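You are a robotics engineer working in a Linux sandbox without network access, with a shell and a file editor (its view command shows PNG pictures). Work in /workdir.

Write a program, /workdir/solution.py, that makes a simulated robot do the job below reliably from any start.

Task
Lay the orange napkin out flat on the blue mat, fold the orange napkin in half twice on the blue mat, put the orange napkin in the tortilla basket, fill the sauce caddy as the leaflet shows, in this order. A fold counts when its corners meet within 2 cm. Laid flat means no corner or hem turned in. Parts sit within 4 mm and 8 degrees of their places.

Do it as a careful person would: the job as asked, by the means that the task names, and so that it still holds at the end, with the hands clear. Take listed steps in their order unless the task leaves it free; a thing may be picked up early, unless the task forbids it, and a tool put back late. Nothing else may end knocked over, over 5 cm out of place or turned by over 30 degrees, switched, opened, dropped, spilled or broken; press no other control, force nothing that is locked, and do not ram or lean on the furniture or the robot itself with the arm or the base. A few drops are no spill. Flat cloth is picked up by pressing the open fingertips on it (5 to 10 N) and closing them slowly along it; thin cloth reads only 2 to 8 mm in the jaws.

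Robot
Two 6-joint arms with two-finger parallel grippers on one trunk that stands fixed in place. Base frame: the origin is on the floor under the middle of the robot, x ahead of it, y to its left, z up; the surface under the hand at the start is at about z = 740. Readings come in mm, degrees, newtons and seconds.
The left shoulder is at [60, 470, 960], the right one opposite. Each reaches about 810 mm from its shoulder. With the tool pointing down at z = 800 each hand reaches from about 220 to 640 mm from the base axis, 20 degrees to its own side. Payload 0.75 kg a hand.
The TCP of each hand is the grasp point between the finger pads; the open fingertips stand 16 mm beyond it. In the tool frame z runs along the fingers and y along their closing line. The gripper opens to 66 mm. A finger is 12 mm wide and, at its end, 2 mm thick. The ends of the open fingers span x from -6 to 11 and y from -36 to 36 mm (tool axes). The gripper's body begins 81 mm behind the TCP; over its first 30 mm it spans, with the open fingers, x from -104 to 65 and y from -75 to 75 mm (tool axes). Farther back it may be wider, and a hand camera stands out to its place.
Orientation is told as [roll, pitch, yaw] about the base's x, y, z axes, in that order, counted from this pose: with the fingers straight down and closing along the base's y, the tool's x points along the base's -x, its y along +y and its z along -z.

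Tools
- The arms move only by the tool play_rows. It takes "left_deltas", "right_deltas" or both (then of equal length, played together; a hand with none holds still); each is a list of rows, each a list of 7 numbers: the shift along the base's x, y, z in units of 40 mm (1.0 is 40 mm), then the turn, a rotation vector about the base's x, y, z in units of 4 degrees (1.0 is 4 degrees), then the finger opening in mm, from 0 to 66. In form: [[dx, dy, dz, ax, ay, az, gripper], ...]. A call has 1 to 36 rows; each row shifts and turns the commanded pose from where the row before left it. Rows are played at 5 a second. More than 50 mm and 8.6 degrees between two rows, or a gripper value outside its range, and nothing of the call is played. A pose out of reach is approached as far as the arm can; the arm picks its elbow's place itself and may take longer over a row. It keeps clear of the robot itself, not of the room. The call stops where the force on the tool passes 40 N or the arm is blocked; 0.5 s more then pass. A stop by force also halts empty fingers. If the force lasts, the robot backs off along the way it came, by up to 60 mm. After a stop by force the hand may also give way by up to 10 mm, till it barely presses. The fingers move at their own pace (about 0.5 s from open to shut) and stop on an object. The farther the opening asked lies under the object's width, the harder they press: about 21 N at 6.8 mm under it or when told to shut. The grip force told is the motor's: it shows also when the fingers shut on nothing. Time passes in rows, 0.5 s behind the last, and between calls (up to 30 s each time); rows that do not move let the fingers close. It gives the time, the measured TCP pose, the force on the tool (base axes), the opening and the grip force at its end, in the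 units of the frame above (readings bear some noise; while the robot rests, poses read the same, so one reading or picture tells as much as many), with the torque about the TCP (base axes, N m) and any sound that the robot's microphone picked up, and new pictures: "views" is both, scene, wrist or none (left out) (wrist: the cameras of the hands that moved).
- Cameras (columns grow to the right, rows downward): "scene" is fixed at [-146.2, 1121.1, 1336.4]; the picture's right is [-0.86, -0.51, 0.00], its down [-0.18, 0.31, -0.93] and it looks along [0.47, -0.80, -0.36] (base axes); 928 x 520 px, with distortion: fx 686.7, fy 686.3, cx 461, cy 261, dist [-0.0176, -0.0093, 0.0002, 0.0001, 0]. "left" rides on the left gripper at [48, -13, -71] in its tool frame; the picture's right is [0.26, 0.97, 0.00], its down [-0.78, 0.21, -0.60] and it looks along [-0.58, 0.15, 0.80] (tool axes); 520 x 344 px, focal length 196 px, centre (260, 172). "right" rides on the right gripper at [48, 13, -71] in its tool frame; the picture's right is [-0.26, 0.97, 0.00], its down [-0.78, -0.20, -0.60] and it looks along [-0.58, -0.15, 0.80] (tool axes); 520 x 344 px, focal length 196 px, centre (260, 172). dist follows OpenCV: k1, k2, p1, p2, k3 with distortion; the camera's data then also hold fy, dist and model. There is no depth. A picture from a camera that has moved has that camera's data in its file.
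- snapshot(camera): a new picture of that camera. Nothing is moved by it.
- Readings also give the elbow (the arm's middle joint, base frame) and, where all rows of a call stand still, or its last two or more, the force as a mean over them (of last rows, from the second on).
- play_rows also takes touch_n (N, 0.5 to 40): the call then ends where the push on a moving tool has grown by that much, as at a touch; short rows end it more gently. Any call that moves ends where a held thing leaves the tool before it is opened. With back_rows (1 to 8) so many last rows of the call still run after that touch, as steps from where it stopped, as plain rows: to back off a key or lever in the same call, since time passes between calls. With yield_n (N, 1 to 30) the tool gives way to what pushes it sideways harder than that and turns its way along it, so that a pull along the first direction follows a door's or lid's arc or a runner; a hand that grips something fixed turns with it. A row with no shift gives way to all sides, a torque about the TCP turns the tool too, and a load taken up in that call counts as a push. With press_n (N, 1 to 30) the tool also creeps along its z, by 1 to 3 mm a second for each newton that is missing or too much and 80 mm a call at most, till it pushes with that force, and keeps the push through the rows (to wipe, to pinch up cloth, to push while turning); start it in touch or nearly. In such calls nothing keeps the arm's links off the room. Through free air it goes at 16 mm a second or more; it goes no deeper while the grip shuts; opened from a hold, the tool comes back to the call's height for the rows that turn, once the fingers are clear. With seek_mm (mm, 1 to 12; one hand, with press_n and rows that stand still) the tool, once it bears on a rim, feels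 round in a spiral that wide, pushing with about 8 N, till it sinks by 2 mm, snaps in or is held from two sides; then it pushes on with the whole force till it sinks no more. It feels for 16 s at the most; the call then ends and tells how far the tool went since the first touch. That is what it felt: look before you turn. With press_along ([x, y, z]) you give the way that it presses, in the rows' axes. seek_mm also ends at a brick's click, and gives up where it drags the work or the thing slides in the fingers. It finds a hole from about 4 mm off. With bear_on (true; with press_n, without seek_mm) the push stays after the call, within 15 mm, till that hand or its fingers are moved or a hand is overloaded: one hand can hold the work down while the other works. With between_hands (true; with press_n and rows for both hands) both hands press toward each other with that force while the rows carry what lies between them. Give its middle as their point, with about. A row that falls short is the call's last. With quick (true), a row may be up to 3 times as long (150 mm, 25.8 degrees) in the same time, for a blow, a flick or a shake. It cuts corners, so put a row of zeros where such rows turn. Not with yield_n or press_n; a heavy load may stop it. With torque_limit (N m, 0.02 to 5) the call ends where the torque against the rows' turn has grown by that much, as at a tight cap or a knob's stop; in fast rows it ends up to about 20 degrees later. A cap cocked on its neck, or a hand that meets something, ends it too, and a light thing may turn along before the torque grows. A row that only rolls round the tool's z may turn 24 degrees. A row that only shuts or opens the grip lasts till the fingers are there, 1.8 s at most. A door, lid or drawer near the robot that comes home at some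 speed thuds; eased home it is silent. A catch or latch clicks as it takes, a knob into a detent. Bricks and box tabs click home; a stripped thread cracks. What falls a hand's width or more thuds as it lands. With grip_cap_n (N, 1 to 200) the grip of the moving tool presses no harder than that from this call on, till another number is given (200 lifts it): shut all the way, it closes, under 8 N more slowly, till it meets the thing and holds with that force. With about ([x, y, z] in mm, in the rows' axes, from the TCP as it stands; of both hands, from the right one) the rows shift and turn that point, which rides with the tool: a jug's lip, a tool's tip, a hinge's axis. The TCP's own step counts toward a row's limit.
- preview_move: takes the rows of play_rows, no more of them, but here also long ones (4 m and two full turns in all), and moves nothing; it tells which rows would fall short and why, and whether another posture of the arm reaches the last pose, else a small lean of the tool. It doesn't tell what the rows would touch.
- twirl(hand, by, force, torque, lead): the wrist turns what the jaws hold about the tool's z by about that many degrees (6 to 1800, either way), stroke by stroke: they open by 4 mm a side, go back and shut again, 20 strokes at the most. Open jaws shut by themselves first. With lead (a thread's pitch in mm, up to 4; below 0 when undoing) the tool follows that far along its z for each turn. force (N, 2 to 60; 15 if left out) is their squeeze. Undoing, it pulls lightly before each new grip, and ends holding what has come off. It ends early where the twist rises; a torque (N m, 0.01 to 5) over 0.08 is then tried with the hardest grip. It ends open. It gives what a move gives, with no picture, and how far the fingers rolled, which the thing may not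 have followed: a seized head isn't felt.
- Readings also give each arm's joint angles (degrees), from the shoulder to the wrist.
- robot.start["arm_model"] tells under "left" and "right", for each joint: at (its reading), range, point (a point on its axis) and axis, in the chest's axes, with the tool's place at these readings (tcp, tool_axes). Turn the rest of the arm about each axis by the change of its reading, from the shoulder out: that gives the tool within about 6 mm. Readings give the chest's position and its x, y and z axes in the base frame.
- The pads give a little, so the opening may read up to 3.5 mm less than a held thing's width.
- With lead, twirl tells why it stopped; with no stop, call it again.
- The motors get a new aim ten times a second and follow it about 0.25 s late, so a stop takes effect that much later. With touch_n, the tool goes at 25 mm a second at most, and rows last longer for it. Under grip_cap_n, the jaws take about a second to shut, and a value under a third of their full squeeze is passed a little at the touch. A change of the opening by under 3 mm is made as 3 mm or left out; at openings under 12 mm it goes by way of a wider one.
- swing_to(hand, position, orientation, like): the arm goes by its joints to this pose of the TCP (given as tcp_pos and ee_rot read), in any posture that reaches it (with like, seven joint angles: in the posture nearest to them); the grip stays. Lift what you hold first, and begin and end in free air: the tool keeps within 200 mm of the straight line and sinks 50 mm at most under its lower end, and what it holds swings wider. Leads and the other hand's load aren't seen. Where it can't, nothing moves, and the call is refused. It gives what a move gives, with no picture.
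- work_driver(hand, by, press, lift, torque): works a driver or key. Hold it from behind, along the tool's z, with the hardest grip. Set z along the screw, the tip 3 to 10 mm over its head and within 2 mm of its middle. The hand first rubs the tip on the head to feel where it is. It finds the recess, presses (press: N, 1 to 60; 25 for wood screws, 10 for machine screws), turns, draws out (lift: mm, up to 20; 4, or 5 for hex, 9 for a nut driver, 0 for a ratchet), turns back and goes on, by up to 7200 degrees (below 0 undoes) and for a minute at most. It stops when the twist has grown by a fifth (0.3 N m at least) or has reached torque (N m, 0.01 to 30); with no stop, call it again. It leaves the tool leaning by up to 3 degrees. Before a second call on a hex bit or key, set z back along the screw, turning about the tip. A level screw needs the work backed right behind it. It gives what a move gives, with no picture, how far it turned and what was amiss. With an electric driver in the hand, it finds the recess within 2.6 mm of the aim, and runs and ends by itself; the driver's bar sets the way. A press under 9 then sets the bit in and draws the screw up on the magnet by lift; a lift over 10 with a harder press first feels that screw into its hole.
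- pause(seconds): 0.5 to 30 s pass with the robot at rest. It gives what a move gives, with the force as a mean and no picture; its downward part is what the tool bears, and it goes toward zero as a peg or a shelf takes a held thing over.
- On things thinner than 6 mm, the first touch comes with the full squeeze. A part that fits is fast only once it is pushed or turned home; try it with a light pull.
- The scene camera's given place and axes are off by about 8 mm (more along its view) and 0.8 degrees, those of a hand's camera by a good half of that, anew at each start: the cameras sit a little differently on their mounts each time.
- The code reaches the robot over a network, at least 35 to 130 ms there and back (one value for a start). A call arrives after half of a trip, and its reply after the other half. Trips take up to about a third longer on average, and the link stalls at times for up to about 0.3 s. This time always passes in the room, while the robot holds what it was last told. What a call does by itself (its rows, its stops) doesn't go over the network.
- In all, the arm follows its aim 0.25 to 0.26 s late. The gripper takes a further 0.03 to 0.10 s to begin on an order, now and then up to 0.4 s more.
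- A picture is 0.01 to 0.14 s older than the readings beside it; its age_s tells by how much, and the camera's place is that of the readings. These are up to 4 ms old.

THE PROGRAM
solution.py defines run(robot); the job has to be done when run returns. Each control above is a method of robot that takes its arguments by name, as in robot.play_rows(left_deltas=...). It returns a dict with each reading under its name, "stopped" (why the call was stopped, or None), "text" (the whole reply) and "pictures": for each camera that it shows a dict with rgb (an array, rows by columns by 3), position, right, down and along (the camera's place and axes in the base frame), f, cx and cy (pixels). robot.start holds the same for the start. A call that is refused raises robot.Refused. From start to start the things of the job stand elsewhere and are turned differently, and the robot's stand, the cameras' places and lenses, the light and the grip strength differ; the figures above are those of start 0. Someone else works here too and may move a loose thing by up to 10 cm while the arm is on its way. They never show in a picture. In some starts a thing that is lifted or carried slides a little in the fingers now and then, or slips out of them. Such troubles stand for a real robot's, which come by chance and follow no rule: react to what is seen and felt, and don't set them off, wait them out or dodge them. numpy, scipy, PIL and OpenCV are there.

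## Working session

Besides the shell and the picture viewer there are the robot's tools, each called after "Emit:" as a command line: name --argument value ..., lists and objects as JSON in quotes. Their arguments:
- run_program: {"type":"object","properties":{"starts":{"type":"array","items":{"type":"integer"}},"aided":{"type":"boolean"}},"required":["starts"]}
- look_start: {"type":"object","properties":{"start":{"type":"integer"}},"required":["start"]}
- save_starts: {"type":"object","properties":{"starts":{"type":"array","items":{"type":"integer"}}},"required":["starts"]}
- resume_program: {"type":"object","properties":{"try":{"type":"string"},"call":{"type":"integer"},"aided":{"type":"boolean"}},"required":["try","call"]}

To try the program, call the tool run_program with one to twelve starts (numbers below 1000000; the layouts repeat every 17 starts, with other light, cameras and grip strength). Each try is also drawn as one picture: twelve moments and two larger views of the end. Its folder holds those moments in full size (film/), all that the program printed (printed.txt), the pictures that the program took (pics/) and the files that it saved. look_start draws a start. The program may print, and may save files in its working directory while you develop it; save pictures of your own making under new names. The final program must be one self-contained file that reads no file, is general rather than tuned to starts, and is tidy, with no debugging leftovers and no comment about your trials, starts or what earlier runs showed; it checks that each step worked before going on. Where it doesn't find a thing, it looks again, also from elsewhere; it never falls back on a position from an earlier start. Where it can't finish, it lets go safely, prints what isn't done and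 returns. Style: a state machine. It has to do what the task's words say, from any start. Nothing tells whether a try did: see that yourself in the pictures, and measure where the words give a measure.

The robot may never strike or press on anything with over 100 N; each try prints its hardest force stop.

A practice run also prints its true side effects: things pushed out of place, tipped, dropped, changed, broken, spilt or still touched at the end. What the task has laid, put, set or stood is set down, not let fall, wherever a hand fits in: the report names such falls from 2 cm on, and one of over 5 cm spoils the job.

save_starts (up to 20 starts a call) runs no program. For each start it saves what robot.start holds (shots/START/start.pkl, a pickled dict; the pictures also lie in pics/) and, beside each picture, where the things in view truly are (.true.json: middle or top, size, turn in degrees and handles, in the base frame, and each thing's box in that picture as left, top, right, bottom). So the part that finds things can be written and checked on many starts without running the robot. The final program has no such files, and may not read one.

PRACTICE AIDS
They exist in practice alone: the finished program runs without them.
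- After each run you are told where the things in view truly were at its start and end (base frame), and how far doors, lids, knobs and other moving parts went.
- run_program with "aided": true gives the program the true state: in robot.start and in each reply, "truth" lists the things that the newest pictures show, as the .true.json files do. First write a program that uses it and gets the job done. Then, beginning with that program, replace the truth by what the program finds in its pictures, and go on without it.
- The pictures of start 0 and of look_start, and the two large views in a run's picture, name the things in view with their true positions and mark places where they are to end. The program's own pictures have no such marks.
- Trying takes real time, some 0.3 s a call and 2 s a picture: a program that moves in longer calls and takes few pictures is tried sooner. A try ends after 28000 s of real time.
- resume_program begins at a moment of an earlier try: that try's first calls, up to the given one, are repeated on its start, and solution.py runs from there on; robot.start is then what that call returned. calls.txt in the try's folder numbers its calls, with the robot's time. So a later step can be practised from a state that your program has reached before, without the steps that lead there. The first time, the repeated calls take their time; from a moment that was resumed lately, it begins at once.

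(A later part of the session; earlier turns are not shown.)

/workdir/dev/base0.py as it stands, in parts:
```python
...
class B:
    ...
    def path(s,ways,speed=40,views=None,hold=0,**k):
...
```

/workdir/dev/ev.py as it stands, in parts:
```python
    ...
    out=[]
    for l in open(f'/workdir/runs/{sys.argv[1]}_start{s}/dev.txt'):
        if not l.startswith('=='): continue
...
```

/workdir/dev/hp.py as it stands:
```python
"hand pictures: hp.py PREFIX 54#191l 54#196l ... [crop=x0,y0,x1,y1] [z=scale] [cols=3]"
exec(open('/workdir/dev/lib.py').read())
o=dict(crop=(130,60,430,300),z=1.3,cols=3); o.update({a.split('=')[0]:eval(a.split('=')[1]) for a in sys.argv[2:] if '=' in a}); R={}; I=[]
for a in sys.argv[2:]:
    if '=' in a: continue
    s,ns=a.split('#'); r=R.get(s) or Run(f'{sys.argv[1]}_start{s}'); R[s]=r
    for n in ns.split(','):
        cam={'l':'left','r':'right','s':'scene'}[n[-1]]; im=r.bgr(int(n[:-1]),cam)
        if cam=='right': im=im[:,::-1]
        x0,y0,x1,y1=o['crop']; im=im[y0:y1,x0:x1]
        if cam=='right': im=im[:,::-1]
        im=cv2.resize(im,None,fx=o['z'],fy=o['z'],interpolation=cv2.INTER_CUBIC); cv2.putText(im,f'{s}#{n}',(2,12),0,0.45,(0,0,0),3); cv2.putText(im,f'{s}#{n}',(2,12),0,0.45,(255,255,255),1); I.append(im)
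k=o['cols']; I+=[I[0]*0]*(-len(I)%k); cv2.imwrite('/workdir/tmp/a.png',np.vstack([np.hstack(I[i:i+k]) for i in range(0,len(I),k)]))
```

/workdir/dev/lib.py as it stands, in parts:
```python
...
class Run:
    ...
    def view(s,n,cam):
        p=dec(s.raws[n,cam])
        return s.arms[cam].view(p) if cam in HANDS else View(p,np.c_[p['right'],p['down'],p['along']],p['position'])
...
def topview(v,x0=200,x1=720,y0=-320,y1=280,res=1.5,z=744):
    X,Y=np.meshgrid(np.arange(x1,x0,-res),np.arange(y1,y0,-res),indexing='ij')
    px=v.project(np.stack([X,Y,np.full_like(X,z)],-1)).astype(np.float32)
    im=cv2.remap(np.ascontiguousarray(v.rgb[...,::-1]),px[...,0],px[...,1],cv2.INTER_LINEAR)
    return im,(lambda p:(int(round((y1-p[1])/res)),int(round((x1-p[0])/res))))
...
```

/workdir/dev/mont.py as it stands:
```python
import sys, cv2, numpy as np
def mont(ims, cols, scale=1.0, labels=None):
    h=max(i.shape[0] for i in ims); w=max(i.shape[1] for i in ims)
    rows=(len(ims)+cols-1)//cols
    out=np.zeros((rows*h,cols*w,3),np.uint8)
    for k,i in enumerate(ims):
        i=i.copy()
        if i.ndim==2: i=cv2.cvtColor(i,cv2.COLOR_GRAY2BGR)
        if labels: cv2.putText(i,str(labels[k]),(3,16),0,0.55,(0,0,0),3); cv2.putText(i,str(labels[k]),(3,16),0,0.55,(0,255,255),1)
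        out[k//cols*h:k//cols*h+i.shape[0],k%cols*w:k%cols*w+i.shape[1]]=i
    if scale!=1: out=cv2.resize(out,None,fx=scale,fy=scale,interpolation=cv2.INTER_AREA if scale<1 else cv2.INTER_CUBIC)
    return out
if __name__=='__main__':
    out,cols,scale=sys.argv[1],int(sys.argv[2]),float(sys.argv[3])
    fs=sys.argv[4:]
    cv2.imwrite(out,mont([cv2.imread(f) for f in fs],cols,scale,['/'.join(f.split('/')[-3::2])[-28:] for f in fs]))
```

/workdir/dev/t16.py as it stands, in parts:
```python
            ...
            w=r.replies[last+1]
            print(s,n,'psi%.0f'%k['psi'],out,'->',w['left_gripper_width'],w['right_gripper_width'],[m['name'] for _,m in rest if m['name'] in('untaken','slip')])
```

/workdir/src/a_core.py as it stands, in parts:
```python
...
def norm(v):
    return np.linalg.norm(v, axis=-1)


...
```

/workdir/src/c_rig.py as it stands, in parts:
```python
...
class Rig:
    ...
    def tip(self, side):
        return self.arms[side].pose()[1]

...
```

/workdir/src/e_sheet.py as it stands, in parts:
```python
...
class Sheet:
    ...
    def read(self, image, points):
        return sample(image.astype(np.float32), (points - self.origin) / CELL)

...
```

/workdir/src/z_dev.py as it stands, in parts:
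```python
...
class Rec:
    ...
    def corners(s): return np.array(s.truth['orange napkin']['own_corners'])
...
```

```bash
cd /workdir; cat > dev/t71.py <<'EOF'
"fold 2: corner moves: order Lt Lb Rb Rt (t = top layer after fold 1)"
exec(open('/workdir/dev/lib.py').read())
for p in sys.argv[1:]:
  for d in sorted(glob.glob(f'/workdir/runs/{p}_*')):
    r=Run(os.path.basename(d)); c0=None; flat=None
    f=lambda v:'%3.0f,%3.0f'%tuple(v[:2])
    for n,k in r.marks:
        if k['name']=='state' and k['to']=='fold_once': flat=r.corners[n]
        if k['name']=='state' and k['to']=='fold_twice': c0=r.corners[n]; W={}; n0=n; T=[]
        if k['name']=='pinch' and c0 is not None: W[k['s']]=float(k['w'][2])
        if k['name']=='tuck' and c0 is not None: T.append(n); c1=r.corners[n]
        if k['name']=='mid2': nm=n; ins=k['inset']; stp=k['strip']
        if k['name']=='look' and c0 is not None:
            if k['st']=='check_folded' and flat is not None:
                c=r.corners[n]; top=np.argsort(flat[:,0])[:2]; bot=np.argsort(flat[:,0])[2:]; top=top[np.argsort(-c0[top,1])]; bot=bot[np.argsort(-c0[bot,1])]; o=[top[0],bot[0],bot[1],top[1]]
                print(r.num,T,nm,'s%.0f i%.1f'%(stp,ins),'L',f(c0[o[0]]-c0[o[1]]),'R',f(c0[o[3]]-c0[o[2]]),'W',W['l'],W['r'],'pinch','|'.join(f(c1[i]-c0[i]) for i in o),' end','|'.join(f(c[i]-c[o[1]])+'z%.0f'%(c[i,2]-742) for i in o),'D%.0f'%norm(c[:,None,:2]-c[:,:2]).max(),n)
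            c0=None
EOF
python3 dev/t71.py 054
```

```text
81 [239] 242 s10 i7.5 L  12, -5 R  17,  8 W 1.6 1.6 pinch   4,-18| -4,-13|  0, 16| 14, 20  end  24, 12z1|  0,  0z6| -9, -3z7| 20,  4z18 D36 248
81 [355] 358 s9 i6.2 L  11, -3 R  -1, -9 W 2.0 1.6 pinch  -4,-13| -5,-15|  1,  7|  7, 11  end  -2, 15z1|  0,  0z1|  0,  1z12| -2, -6z9 D21 363
82 [194] 197 s10 i7.5 L  13,  0 R  10,  2 W 2.2 1.4 pinch  -5,-12| -2,-10|  0, 11|  3, 12  end  -2,  5z2|  0,  0z12|  5, -6z5| 12, -9z8 D20 202
83 [172] 175 s8 i5.0 L   5, -2 R   4,  1 W 3.1 1.7 pinch  -2,-12| -3,-13|  5,  9|  5, 11  end  -2,  9z1|  0,  0z4| 10, -4z4|  9,  0z15 D18 180
84 [170, 186] 189 s8 i7.5 L   6, -9 R   5, -4 W 8.4 1.7 pinch  -2,-17| -2,-15|  3, 12|  8, 15  end -103,-72z1|  0,  0z1|-12,-58z1|-111,-84z6 D139 194
84 [315, 329] 332 s8 i7.8 L   6, -8 R   7, -2 W 7.8 2.1 pinch  -2,-19|  3,-10|  7, 12| 10, 15  end  -5, 26z9|  0,  0z1| -1,  2z1| -6,  5z19 D26 337
85 [206] 209 s8 i5.2 L  -1,  5 R   3,  2 W 1.5 1.5 pinch   7,-18| -4,-15|  2,  8| 16, 23  end  13,  7z2|  0,  0z0| -8, -6z8| 39,-23z1 D50 214
86 [178, 197] 200 s8 i7.5 L   4, -4 R   9, -5 W 1.4 1.7 pinch   2,-11| -1,-11|  6, 13| 17, 14  end   1,  6z1|  0,  0z1|-31, 13z1|-41, 10z14 D42 205
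86 [352] 355 s8 i5.8 L  11, -8 R   0, -7 W 2.2 8.4 pinch  -2,-13| -4,-13|  2, 12|  3, 13  end   9, 18z4|  0,  0z4| 24,  9z26| 28,  6z32 D29 360
87 [146] 149 s9 i6.8 L   6,  1 R   8,  3 W 1.4 1.8 pinch   5,-14| -1, -9|  6,  9| 23, 26  end  41, 29z1|  0,  0z1|-15,  4z2| 29,  8z8 D61 154
88 [210] 213 s10 i7.0 L   6, -6 R   6, -2 W 3.4 1.6 pinch   0,-12| -1,-13| -1, 11|  2, 13  end  22, 32z5|  0,  0z9| -4, -3z8| -5,  1z21 D44 218
90 [135, 156] 159 s7 i6.8 L  10,  1 R   9,  2 W 7.7 1.7 pinch  -1,-16| -1,-13| 24, 16| 25, 20  end -35,-42z4|  0,  0z1| 18,-53z1|-94,-30z9 D114 164
```

```bash
cd /workdir; wc -l tmp/trials.txt; cut -c1-210 tmp/trials.txt | head -30; ls dev | tr '\n' ' '; for f in dev/[a-g][0-9]*.py; do echo "$f: $(head -1 $f | cut -c1-110)"; done 2>/dev/null | grep '#' | head -50; ls runs | cut -c1-3 | uniq -c | tr '\n' ' ' | tr -s ' '
```

```text
25 tmp/trials.txt
28 8 ++ l F11 (s,44,3,1,16) rl3 w6.2/2.7 was[5,5,2] low[-20,0,0] top[-19,-1,4]
28 8 -+ r F11 (s,30,4,0,16) rl4 w1.6/1.6 was[2,2,16] low[-18,-27,-58] top[-12,0,9]
29 7 -+ l F11 (s,30,4,0,16) rl4 w7.3/1.4 was[5,5,2] low[-21,-29,-59] top[-15,0,12]
29 7 ++ r F11 (s,44,3,1,16) rl3 w2.2/2.2 was[2,2,16] low[-9,-1,5] top[-8,1,27]
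30 8 ++ l F11 (d,44,3,1,0) rl3 w2.4/2.4 was[5,5,2] low[-5,-3,1] top[-3,-5,5]
30 8 ++ r F11 (n,44,3,1,16) rl3 w4.6/2.7 was[2,2,16] low[-8,-12,-2] top[-9,-8,14]
31 {d:s} held[[-22,0,2],[-15,0,10]] w7.6 tip[20,-47,25] open[[-4,-39,9],[-3,-32,12]] end(C,A,B)[[-4,-2,15],[-4,-39,9],[-3,-32,12]] Dmoved[0,0,0] max41 sides[149. 148. 149. 151.]
32 {d:d} held[[-6,-2,0],[-4,-4,5]] w2.4 tip[34,-33,25] open[[22,-15,19],[22,-13,15]] end(C,A,B)[[-1,-2,17],[22,-15,19],[22,-13,15]] Dmoved[0,0,0] max33 sides[148. 148. 149. 151.]
33 8 ++ l F12 (sN,40,0,0,7) rl1 w1.9/1.9 was[5,5,2] low[-14,-12,-20] top[-3,-19,14]
33 8 -+ r F12 (sN,55,0,0,25) rl1 w4.1/1.9 was[2,2,16] low[-28,-77,-56] top[-27,-9,-7]
34 8 -+ l F22 (sN,55,0,0,7) rl2 w6.5/1.9 was[5,5,2] low[-17,-80,-53] top[-3,-13,-8]
34 8 -+ r F22 (sN,40,0,0,10) rl1 w2.4/1.9 was[2,2,16] low[-13,-68,-57] top[-13,-6,-22]
35 {tilt:26,endroll:0,endH:22} pinch(D,C,A,B)[[0,-17,0],[6,-19,-3],[-3,12,0],[6,10,1]] hang[[10,6,-138],[14,20,-133],[-7,16,-140],[-5,-15,-131]] end(C,A,B)[[1,-2,17],[-16,0,2],[-18,-15,0]] max29 sides[148. 153.
44 (041_start60,120,{}) W[1.9, 1.6, 1.9, 1.6] span118 pinch(D,C,A,B)[[1,8,0],[9,14,3],[1,-6,0],[6,-9,-1]] hang[[-5,-6,-118],[-10,-9,-107],[27,12,-146],[23,55,-135]] end(C,A,B)[[-4,4,6],[38,8,1],[36,24,1]] max45
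45 (041_start60,120,{look:1,H:75}) W[0.0, 1.9, 0.0, 1.9] span116 pinch(D,C,A,B)[[23,10,0],[31,19,1],[26,-9,0],[33,-14,-1]] hang[[56,31,-165],[53,25,-165],[101,100,-165],[77,91,-165]] end(C,A,B)[[-3,-13,2],[42,5
46 (041_start60,120,{}) W[2.8, 2.5, 2.2, 2.5] span133 off[8,-1] pinch(Rb,Rt,Lb,Lt)[[11,2,0],[22,7,1],[20,-4,0],[23,-11,-1]] hang[[65,70,-153],[-14,-8,-118],[136,97,-153],[19,35,-139]] end[[-69,-30,1],[-129,-50,
47 (041_start60,120,{reach:18,lead:4,endtilt:50,roll:4}) W[1.9, 1.9, 1.9, 1.9] span130 off[5,-3] pinch(Rb,Rt,Lb,Lt)[[12,2,0],[24,9,1],[4,-2,1],[5,-9,-1]] hang[[69,62,-151],[-5,-8,-125],[52,82,-151],[8,25,-137]]
48 (041_start60,120,{}) strip8.5 true[[5,5,2],[8,-1,6]] W[2.2, 2.2, 1.6] pinch(Rb,Rt,Lb,Lt)[[0,1,0],[-9,10,-1],[1,-1,1],[-17,-30,-6]] end[[-31,-23,1],[-118,-24,1],[0,0,1],[-125,25,1]] max127 sides[150. 182. 158
49 r y0 lam25(25) c1.3 op40 roll0.6 strip9.0 W1.6 move(Rb,Rt,Lb,Lt)[1,17,0,-17] #21
49 l y-100 lam25(24) c-0.8 op36 roll-0.8 strip3.0 W1.6 move(Rb,Rt,Lb,Lt)[0,-3,-23,-1] #37
49 r y100 lam25(25) c1.5 op36 roll0.4 strip1.5 W2.2 move(Rb,Rt,Lb,Lt)[0,26,0,0] #50
50 (041_start60,120,{}) W[1.6, 1.6, 1.6, 1.6] span114 off[14,11] pinchL(Rb,Rt,Lb,Lt)[[-1,3],[0,2],[-7,-14],[-14,-27]] R[[8,0],[20,2],[6,2],[9,3]] hang[[-16,6,-139],[-30,-1,-107],[3,0,-149],[-25,29,-120]] end[[-
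51 (041_start60,120,{}) true[[6,5,2],[9,-1,6]] W[4.0, 1.9] off[[5,3],[11,-2]] pinch(Rb,Rt,Lb,Lt)[[3,11],[11,15],[-1,-19],[1,-16]] hang[[15,5,-143],[20,-4,-133],[1,0,-143],[6,10,-138]] end[[13,-10,1],[18,-4,6],[
52 (041_start60,120,{inset:3.5,op:37,rop:37}) true[[8,3,2],[10,-1,6]] W[1.9, 1.6] off[[1,1],[1,1]] pinch(Rb,Rt,Lb,Lt)[[-2,14],[8,21],[-3,-13],[5,-19]] hang[[-3,-18,-137],[26,-18,-135],[5,-21,-140],[31,6,-144]] 
53 (041_start60,120,{inset:5.5,op:38,rop:38,rin:8}) true[[5,5,2],[8,-1,5]] W[3.4, 1.6] off[[1,3],[5,-4]] pinch(Rb,Rt,Lb,Lt)[[3,10],[7,11],[-5,-17],[-5,-15]] hang[[1,-6,-142],[1,-11,-133],[-8,-3,-141],[3,4,-140]
base0.py brief.py build.sh c1.py cal0.py cal1.py cal2.py corn.py e1.py e2.py e3.py e4.py e5.py e6.py e7.py e8.py ev.py f1.py f2.py f2p.py f3.py fake.py fing.py fv.py fv2.py g1.py g10.py g11.py g2.py g3.py g4.py g5.py g6.py g7.py g8.py g9.py hp.py lib.py mont.py pin.py pinches.py pins.py shots.py show.py smoke.py smoke2.py smoke3.py stiff.py stiff2.py stiff3.py t10.py t11.py t12.py t13.py t14.py t15.py t16.py t17.py t18.py t2.py t20.py t21.py t22.py t23.py t24.py t25.py t26.py t27.py t28.py t29.py t3.py t30.py t31.py t32.py t33.py t34.py t35.py t36.py t37.py t38.py t4.py t40.py t41.py t42.py t43.py t44.py t45.py t46.py t47.py t48.py t49.py t5.py t50.py t51.py t52.py t53.py t54.py t6.py t60.py t61.py t62.py t63.py t64.py t65.py t66.py t67.py t68.py t7.py t70.py t71.py t8.py t9.py t_cal.py table.py tops.py v1.py x.py dev/g1.py: # two-layer pinch trials at both near corners of a halved napkin
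dev/g10.py: # second fold: edge grab at the hems first, then the crease
dev/g11.py: # second fold: the left hand holds the bare lower hem
dev/g2.py: # second-fold trials
dev/g3.py: # second fold by lifting the spine
dev/g6.py: # second fold with edge grabs at both ends of the midline
dev/g7.py: # second fold: the crease end first, then the ridge
dev/g8.py: # second fold: the left hand first, leaning over the cloth
dev/g9.py: # two-layer line pinches along the hem
 1 002 4 003 10 004 12 005 1 006 1 007 1 008 1 009 1 010 1 011 1 012 1 013 1 014 1 015 1 016 1 017 12 018 1 019 1 020 1 021 1 022 1 023 8 024 12 026 12 027 1 028 1 029 1 030 1 031 1 032 1 033 1 034 1 035 1 036 6 037 1 038 1 039 1 040 12 041 1 042 12 043 1 044 1 045 1 046 1 047 1 048 1 049 1 050 1 051 1 052 1 053 12 054 
```

```bash
cd /workdir; python3 dev/hp.py 054 81#239l,355l 82#194l 83#172l 84#170l,186l,315l,329l 85#206l 86#178l,197l,352l 87#146l 88#210l 90#135l,156l crop=180,120,380,260 z=1.7 cols=4
```

```text
Traceback (most recent call last):
  File "/workdir/dev/hp.py", line 8, in <module>
    cam={'l':'left','r':'right','s':'scene'}[n[-1]]; im=r.bgr(int(n[:-1]),cam)
                                                        ~~~~~^^^^^^^^^^^^^^^^^
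  File "<string>", line 44, in bgr
KeyError: (239, 'left')
```

View /workdir/tmp/a.png

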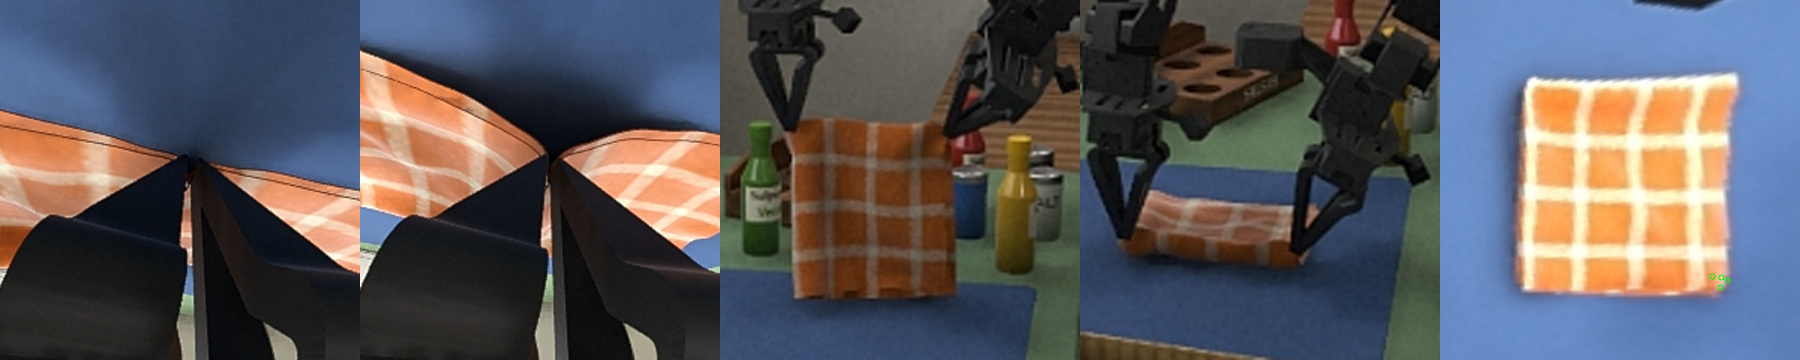

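```bash
cd /workdir; python3 dev/hp.py 054 81#238l,354l 82#193l 83#171l 84#169l,186l,314l,329l 85#205l 86#177l,197l,351l 87#145l 88#209l 90#134l,156l crop=180,120,380,260 z=1.7 cols=4
```

```text
(no output)
```

View /workdir/tmp/a.png

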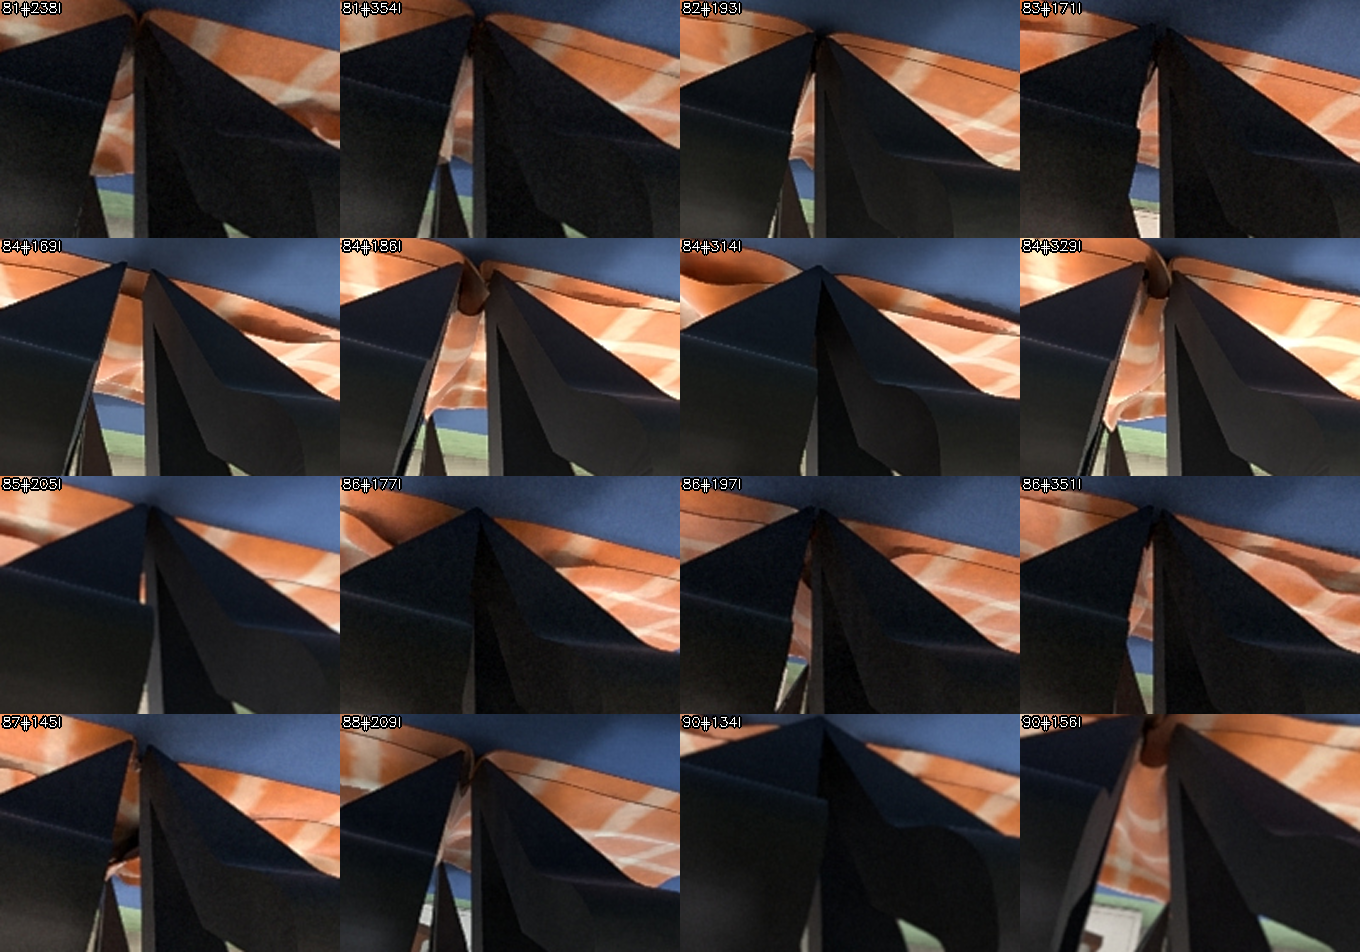

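```bash
cd /workdir; cat > dev/t72.py <<'EOF'
"fold 2: the left hand's views from first hover to the last landing, as top views with the contact marked"
exec(open('/workdir/dev/lib.py').read())
I=[]
for a in sys.argv[2:]:
    s,t=a.split('#'); t=int(t); r=Run(f'{sys.argv[1]}_start{s}')
    n0=max(n for n,k in r.marks if k['name']=='state' and n<t)
    ns=[n for n,c in r.raws if c=='left' and n0<n<t]; row=[]
    aim=[k for n,k in r.marks if k['name']=='aim' and n0<n<t and abs(float(k['s']))<45]; P=aim[0]['_p']
    for n in (ns[0],ns[1],ns[-2],ns[-1]):
        v=r.view(n,'left'); ax,tip=r.poses[n]['left']; z=744 if n==ns[0] else tip[2]-5.2*abs(ax[2,0])
        im,f=topview(v,P[0]-16,P[0]+28,P[1]-45,P[1]+45,0.28,z)
        for sg in(-1,1):
            w=r.replies[max(m for m in r.replies if m<=n and 'left_gripper_width' in r.replies[m])]['left_gripper_width']
            cv2.line(im,f(tip+sg*w/2*ax[:,1]-6*ax[:,0]),f(tip+sg*w/2*ax[:,1]+6*ax[:,0]),(0,255,0),1)
        cv2.putText(im,f'{s}#{n}',(2,12),0,0.45,(255,255,255),1); row.append(im[:156,:320])
    I.append(np.hstack(row))
cv2.imwrite('/workdir/tmp/a.png',np.vstack(I))
EOF
python3 dev/t72.py 054 81#239 85#206 87#146 83#172 88#210 84#170 84#315 90#135
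```

```text
(no output)
```

View /workdir/tmp/a.png

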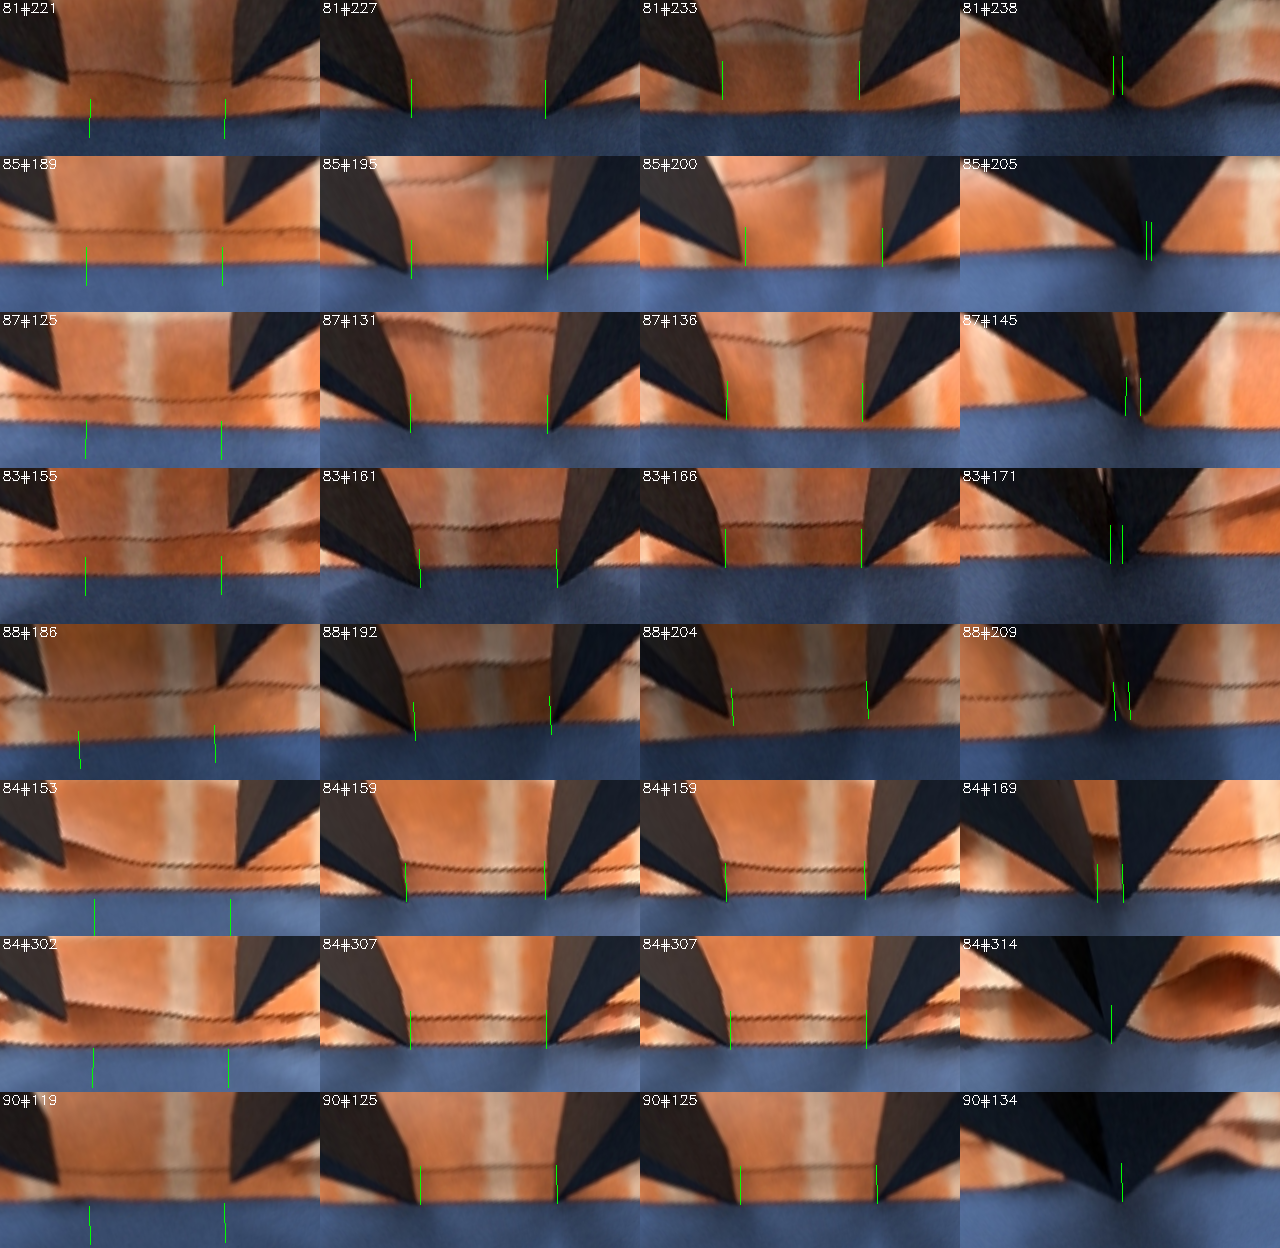

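```bash
cd /workdir; sed -n '/^class Arm/,$p' src/a_core.py | sed -n '1,215p'
```

```text
class Arm:
    """Kinematics of one arm, and the errors that lie between its readings and the truth."""

    JOINTS = [0, 1, 3, 4, 5, 6]
    # Spread of: six joint offsets, base shift, camera turn and camera shift on the hand.
    SPREAD = np.array([1.3, 0.6, 0.6, 3, 2, 3] + [5.0] * 3 + [0.45] * 3 + [4.5] * 3)
    # How far friction holds each joint back, and how far it sags under the wrist and the tool.
    PLAY = np.array([0.28, -0.12, 0.4, 0.07, 0.07, 0.29])
    SAG = np.array([[0, 0.49, 1.14, 0, 0, 0], [0, 1.0, -0.28, 1.95, 1.39, 0]])

    def __init__(self, side, start):
        model = start["arm_model"][side]
        chest = np.array(start["chest position"])
        self.side = side
        self.sign = 1 if side == "left" else -1
        self.zero = np.array(model["at"])[self.JOINTS]
        self.limits = np.array(model["range"])[self.JOINTS]
        self.joint_axes = [unit(a) for a in np.array(model["axis"])[self.JOINTS]]
        self.joint_points = np.array(model["point"])[self.JOINTS] + chest
        self.shoulder = self.joint_points[1]
        u, _, v = np.linalg.svd(np.array(model["tool_axes"]).T)
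        self.zero_pose = u @ v, np.array(model["tcp"]) + chest
        self.roll_sign = np.sign(self.joint_axes[5] @ self.zero_pose[0][:, 2])
        self.errors = np.zeros(15)
        self.grip = OPEN
        self.note(start)
        self.ways = np.zeros(6)                 # the way that each joint last turned
        self.lead = self.needed_lead(self.joints)    # from the tool to its command

    def note(self, reply):
        roll, pitch, yaw = reply[self.side + "_ee_rot"]
        self.read_axes = tool(yaw, -pitch, roll)
        self.read_tcp = np.array(reply[self.side + "_tcp_pos"])
        self.joints = np.array(reply[self.side + "_joint angles"])[self.JOINTS]
        self.width = reply[self.side + "_gripper_width"]
        self.force = np.array(reply[self.side + "_force"])

    def forward(self, joints):
        """Tool axes, TCP and Jacobian."""
        rot, shift, axes, points = np.eye(3), np.zeros(3), [], []
        for axis, point, angle in zip(self.joint_axes, self.joint_points, joints - self.zero):
            axes.append(rot @ axis)
            points.append(rot @ point + shift)
            step = turn(axes[-1] * angle)
            rot, shift = step @ rot, step @ (shift - points[-1]) + points[-1]
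        tcp = rot @ self.zero_pose[1] + shift
        jacobian = np.vstack([np.transpose(axes), np.radians(np.cross(axes, tcp - points).T)])
        return rot @ self.zero_pose[0], tcp, jacobian

    def solve(self, axes, tcp, joints):
        """Joint angles for a pose, going on from the given ones."""
        for _ in range(25):
            now_axes, now_tcp, jacobian = self.forward(joints)
            miss = np.r_[turn_of(axes @ now_axes.T), tcp - now_tcp]
            if norm(miss) < 0.05:
                break
            joints = joints + self.joint_step(jacobian, miss)
            joints[2] = max(joints[2], 12)
        return joints

    @staticmethod
    def joint_step(jacobian, motion):
        step = np.linalg.solve(jacobian.T @ jacobian + 0.003 * np.eye(6), jacobian.T @ motion)
        return step * min(1.0, 20 / (np.abs(step).max() + 1e-9))

    def needed_lead(self, joints):
        """The turn and shift by which the command must lead the tool against sag and friction."""
        axes, _, jacobian = self.forward(joints)
        hand = np.radians(np.cross(jacobian[:3].T, HAND_LENGTH * axes[:, 2])[:, 2])
        levers = np.array([jacobian[5] - hand, jacobian[5]]) / 10
        play = self.PLAY + [0, abs(levers[0, 1]), 0, 0, 0, 0]
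        return jacobian @ ((self.SAG * levers).sum(0) + self.ways * play)

    def leading(self, rows, press):
        """The rows to command so that the soft arm follows the given ones."""
        joints, led = self.joints, []
        strain = (self.lead - self.needed_lead(joints)) * bool(press)
        for row in rows:
            motion = np.r_[4 * np.array(row[3:6]), 40 * np.array(row[:3])]
            step = self.joint_step(self.forward(joints)[2], motion)
            joints = joints + step
            joints[2] = max(joints[2], 12)
            self.ways = np.clip(self.ways + 14 * step * (np.abs(step) > 0.02), -1, 1)
            self.lead[:3] = turn(motion[:3]) @ self.lead[:3]
            extra = self.needed_lead(joints) + strain - self.lead
            for share in (1, 0.5, 0.25, 0):
                whole = motion + share * extra
                if norm(whole[:3]) < 8.55 and norm(whole[3:]) < 49.8:
                    break
            self.lead = self.lead + share * extra
            led.append([*whole[3:] / 40, *whole[:3] / 4, row[6]])
        return np.array(led)

    def follow(self, reply, rows, press):
        """Take in the reply to these rows; a press leaves the command behind and below the tool."""
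        axes, tcp = self.read_axes, self.read_tcp
        self.note(reply)
        self.grip = float(rows[-1][6])
        if "now the measured one" in reply["text"]:
            self.lead = np.zeros(6)
        elif press:
            asked = np.sum(rows, 0)
            self.lead[:3] += 4 * asked[3:6] - turn_of(self.read_axes @ axes.T)
            self.lead[3:5] += 40 * asked[:2] - (self.read_tcp - tcp)[:2]
            reach = norm((self.read_tcp - self.shoulder)[:2]) / 1000
            self.lead[5] = self.needed_lead(self.joints)[5] - 4.5 * reach ** 2 * (press + 1.5)
        else:
            self.lead = self.needed_lead(self.joints)

    def correction(self, joints, errors):
        """The rigid motion that takes the hand as it is read to the hand as it is."""
        read_axes, read_tcp, _ = self.forward(joints)
        axes, tcp, _ = self.forward(joints + errors[:6])
        rot = axes @ read_axes.T
        return rot, tcp + errors[6:9] - rot @ read_tcp

    def pose(self):
        """True tool axes and the true place of the fingertips."""
        rot, shift = self.correction(self.joints, self.errors)
        axes = rot @ self.read_axes
        return axes, rot @ self.read_tcp + shift + axes @ TIP

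    def reading_for(self, axes, tip, joints):
        """The axes, TCP and joint angles that are read when the fingertips truly stand so."""
        offsets = self.errors[:6]
        joints = self.solve(axes, tip - axes @ TIP - self.errors[6:9], joints + offsets) - offsets
        if abs(wrap(joints[3])) > 130:
            joints[3:] = joints[3] + 180, -joints[4], joints[5] + 180
        joints[3], joints[5] = wrap(joints[3]), np.clip(wrap(joints[5]), -166, 166)
        return self.forward(joints)[:2] + (joints,)

    def overreach(self, axes, tip):
        """By about how much the wrist lies too far or too low for the arm; at most 0 if in reach."""
        span = tip - axes @ TIP - HAND_LENGTH * axes[:, 2] - self.shoulder
        length = norm(span)
        rise = np.arcsin(span[2] / length) + np.arccos(min(length / (2 * LINK_LENGTH), 1))
        return max(length - WRIST_REACH, 3 * (LEAST_RISE - np.degrees(rise)))

    def outward(self, point):
        return bearing(np.asarray(point)[:2] - self.shoulder[:2])

    def leaned(self, tip, axes, least=0.0):
        """These tool axes, leaning away from the shoulder as far as it takes to reach the point."""
        sideways = at(-across(along(self.outward(tip))), 0)
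        best = np.inf, axes
        for lean in np.arange(least, 70, 1.5):
            leaning = turn(lean * sideways) @ axes
            beyond = self.overreach(leaning, tip)
            if beyond <= 0:
                return leaning
            best = min(best, (beyond + lean / 20, leaning), key=lambda entry: entry[0])
        return best[1]

    def balls(self, axes, tip, opening=OPEN):
        """Centres and radii of balls that cover the hand and the forearm."""
        hand = np.vstack([BODY, FINGER + [0, opening / 2, 0, 0],
                          FINGER * [1, -1, 1, 1] - [0, opening / 2, 0, 0]])
        tcp = tip - axes @ TIP
        wrist = tcp - HAND_LENGTH * axes[:, 2]
        span = wrist - self.shoulder
        rise = np.sqrt(max(LINK_LENGTH ** 2 - span @ span / 4, 0))
        elbow = wrist - span / 2 + rise * unit(np.cross(np.cross(span, UP), span))
        forearm = np.linspace(wrist, elbow, 8)
        return np.vstack([tcp + hand[:, :3] @ axes.T, forearm]), np.r_[hand[:, 3], [40.0] * 8]

    def raw(self, picture):
        """A picture of this hand's camera together with the arm's readings."""
        return dict(picture, joints=self.joints, tool=self.read_axes, tcp=self.read_tcp,
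                    width=self.width)

    def mounted(self, raw, errors):
        """The view in the tool frame."""
        axes = raw["tool"].T @ np.column_stack([raw["right"], raw["down"], raw["along"]])
        position = raw["tool"].T @ (raw["position"] - raw["tcp"])
        return View(raw, turn(errors[9:12]) @ axes, position + errors[12:15])

    def view(self, raw, errors=None):
        """The view in the base frame."""
        errors = self.errors if errors is None else errors
        local = self.mounted(raw, errors)
        rot, shift = self.correction(raw["joints"], errors)
        position = rot @ (raw["tcp"] + raw["tool"] @ local.position) + shift
        view = View(raw, rot @ raw["tool"] @ local.axes, position)
        view.fingers = local.project(self.fingers(raw["width"]))
        return view

    def fingers(self, opening=OPEN):
        inward = np.array([[[0, 1, 0]], [[0, -1, 0]]]) * (OPEN - opening) / 2
        return (FINGERS + inward) * [1, self.sign, 1]
```

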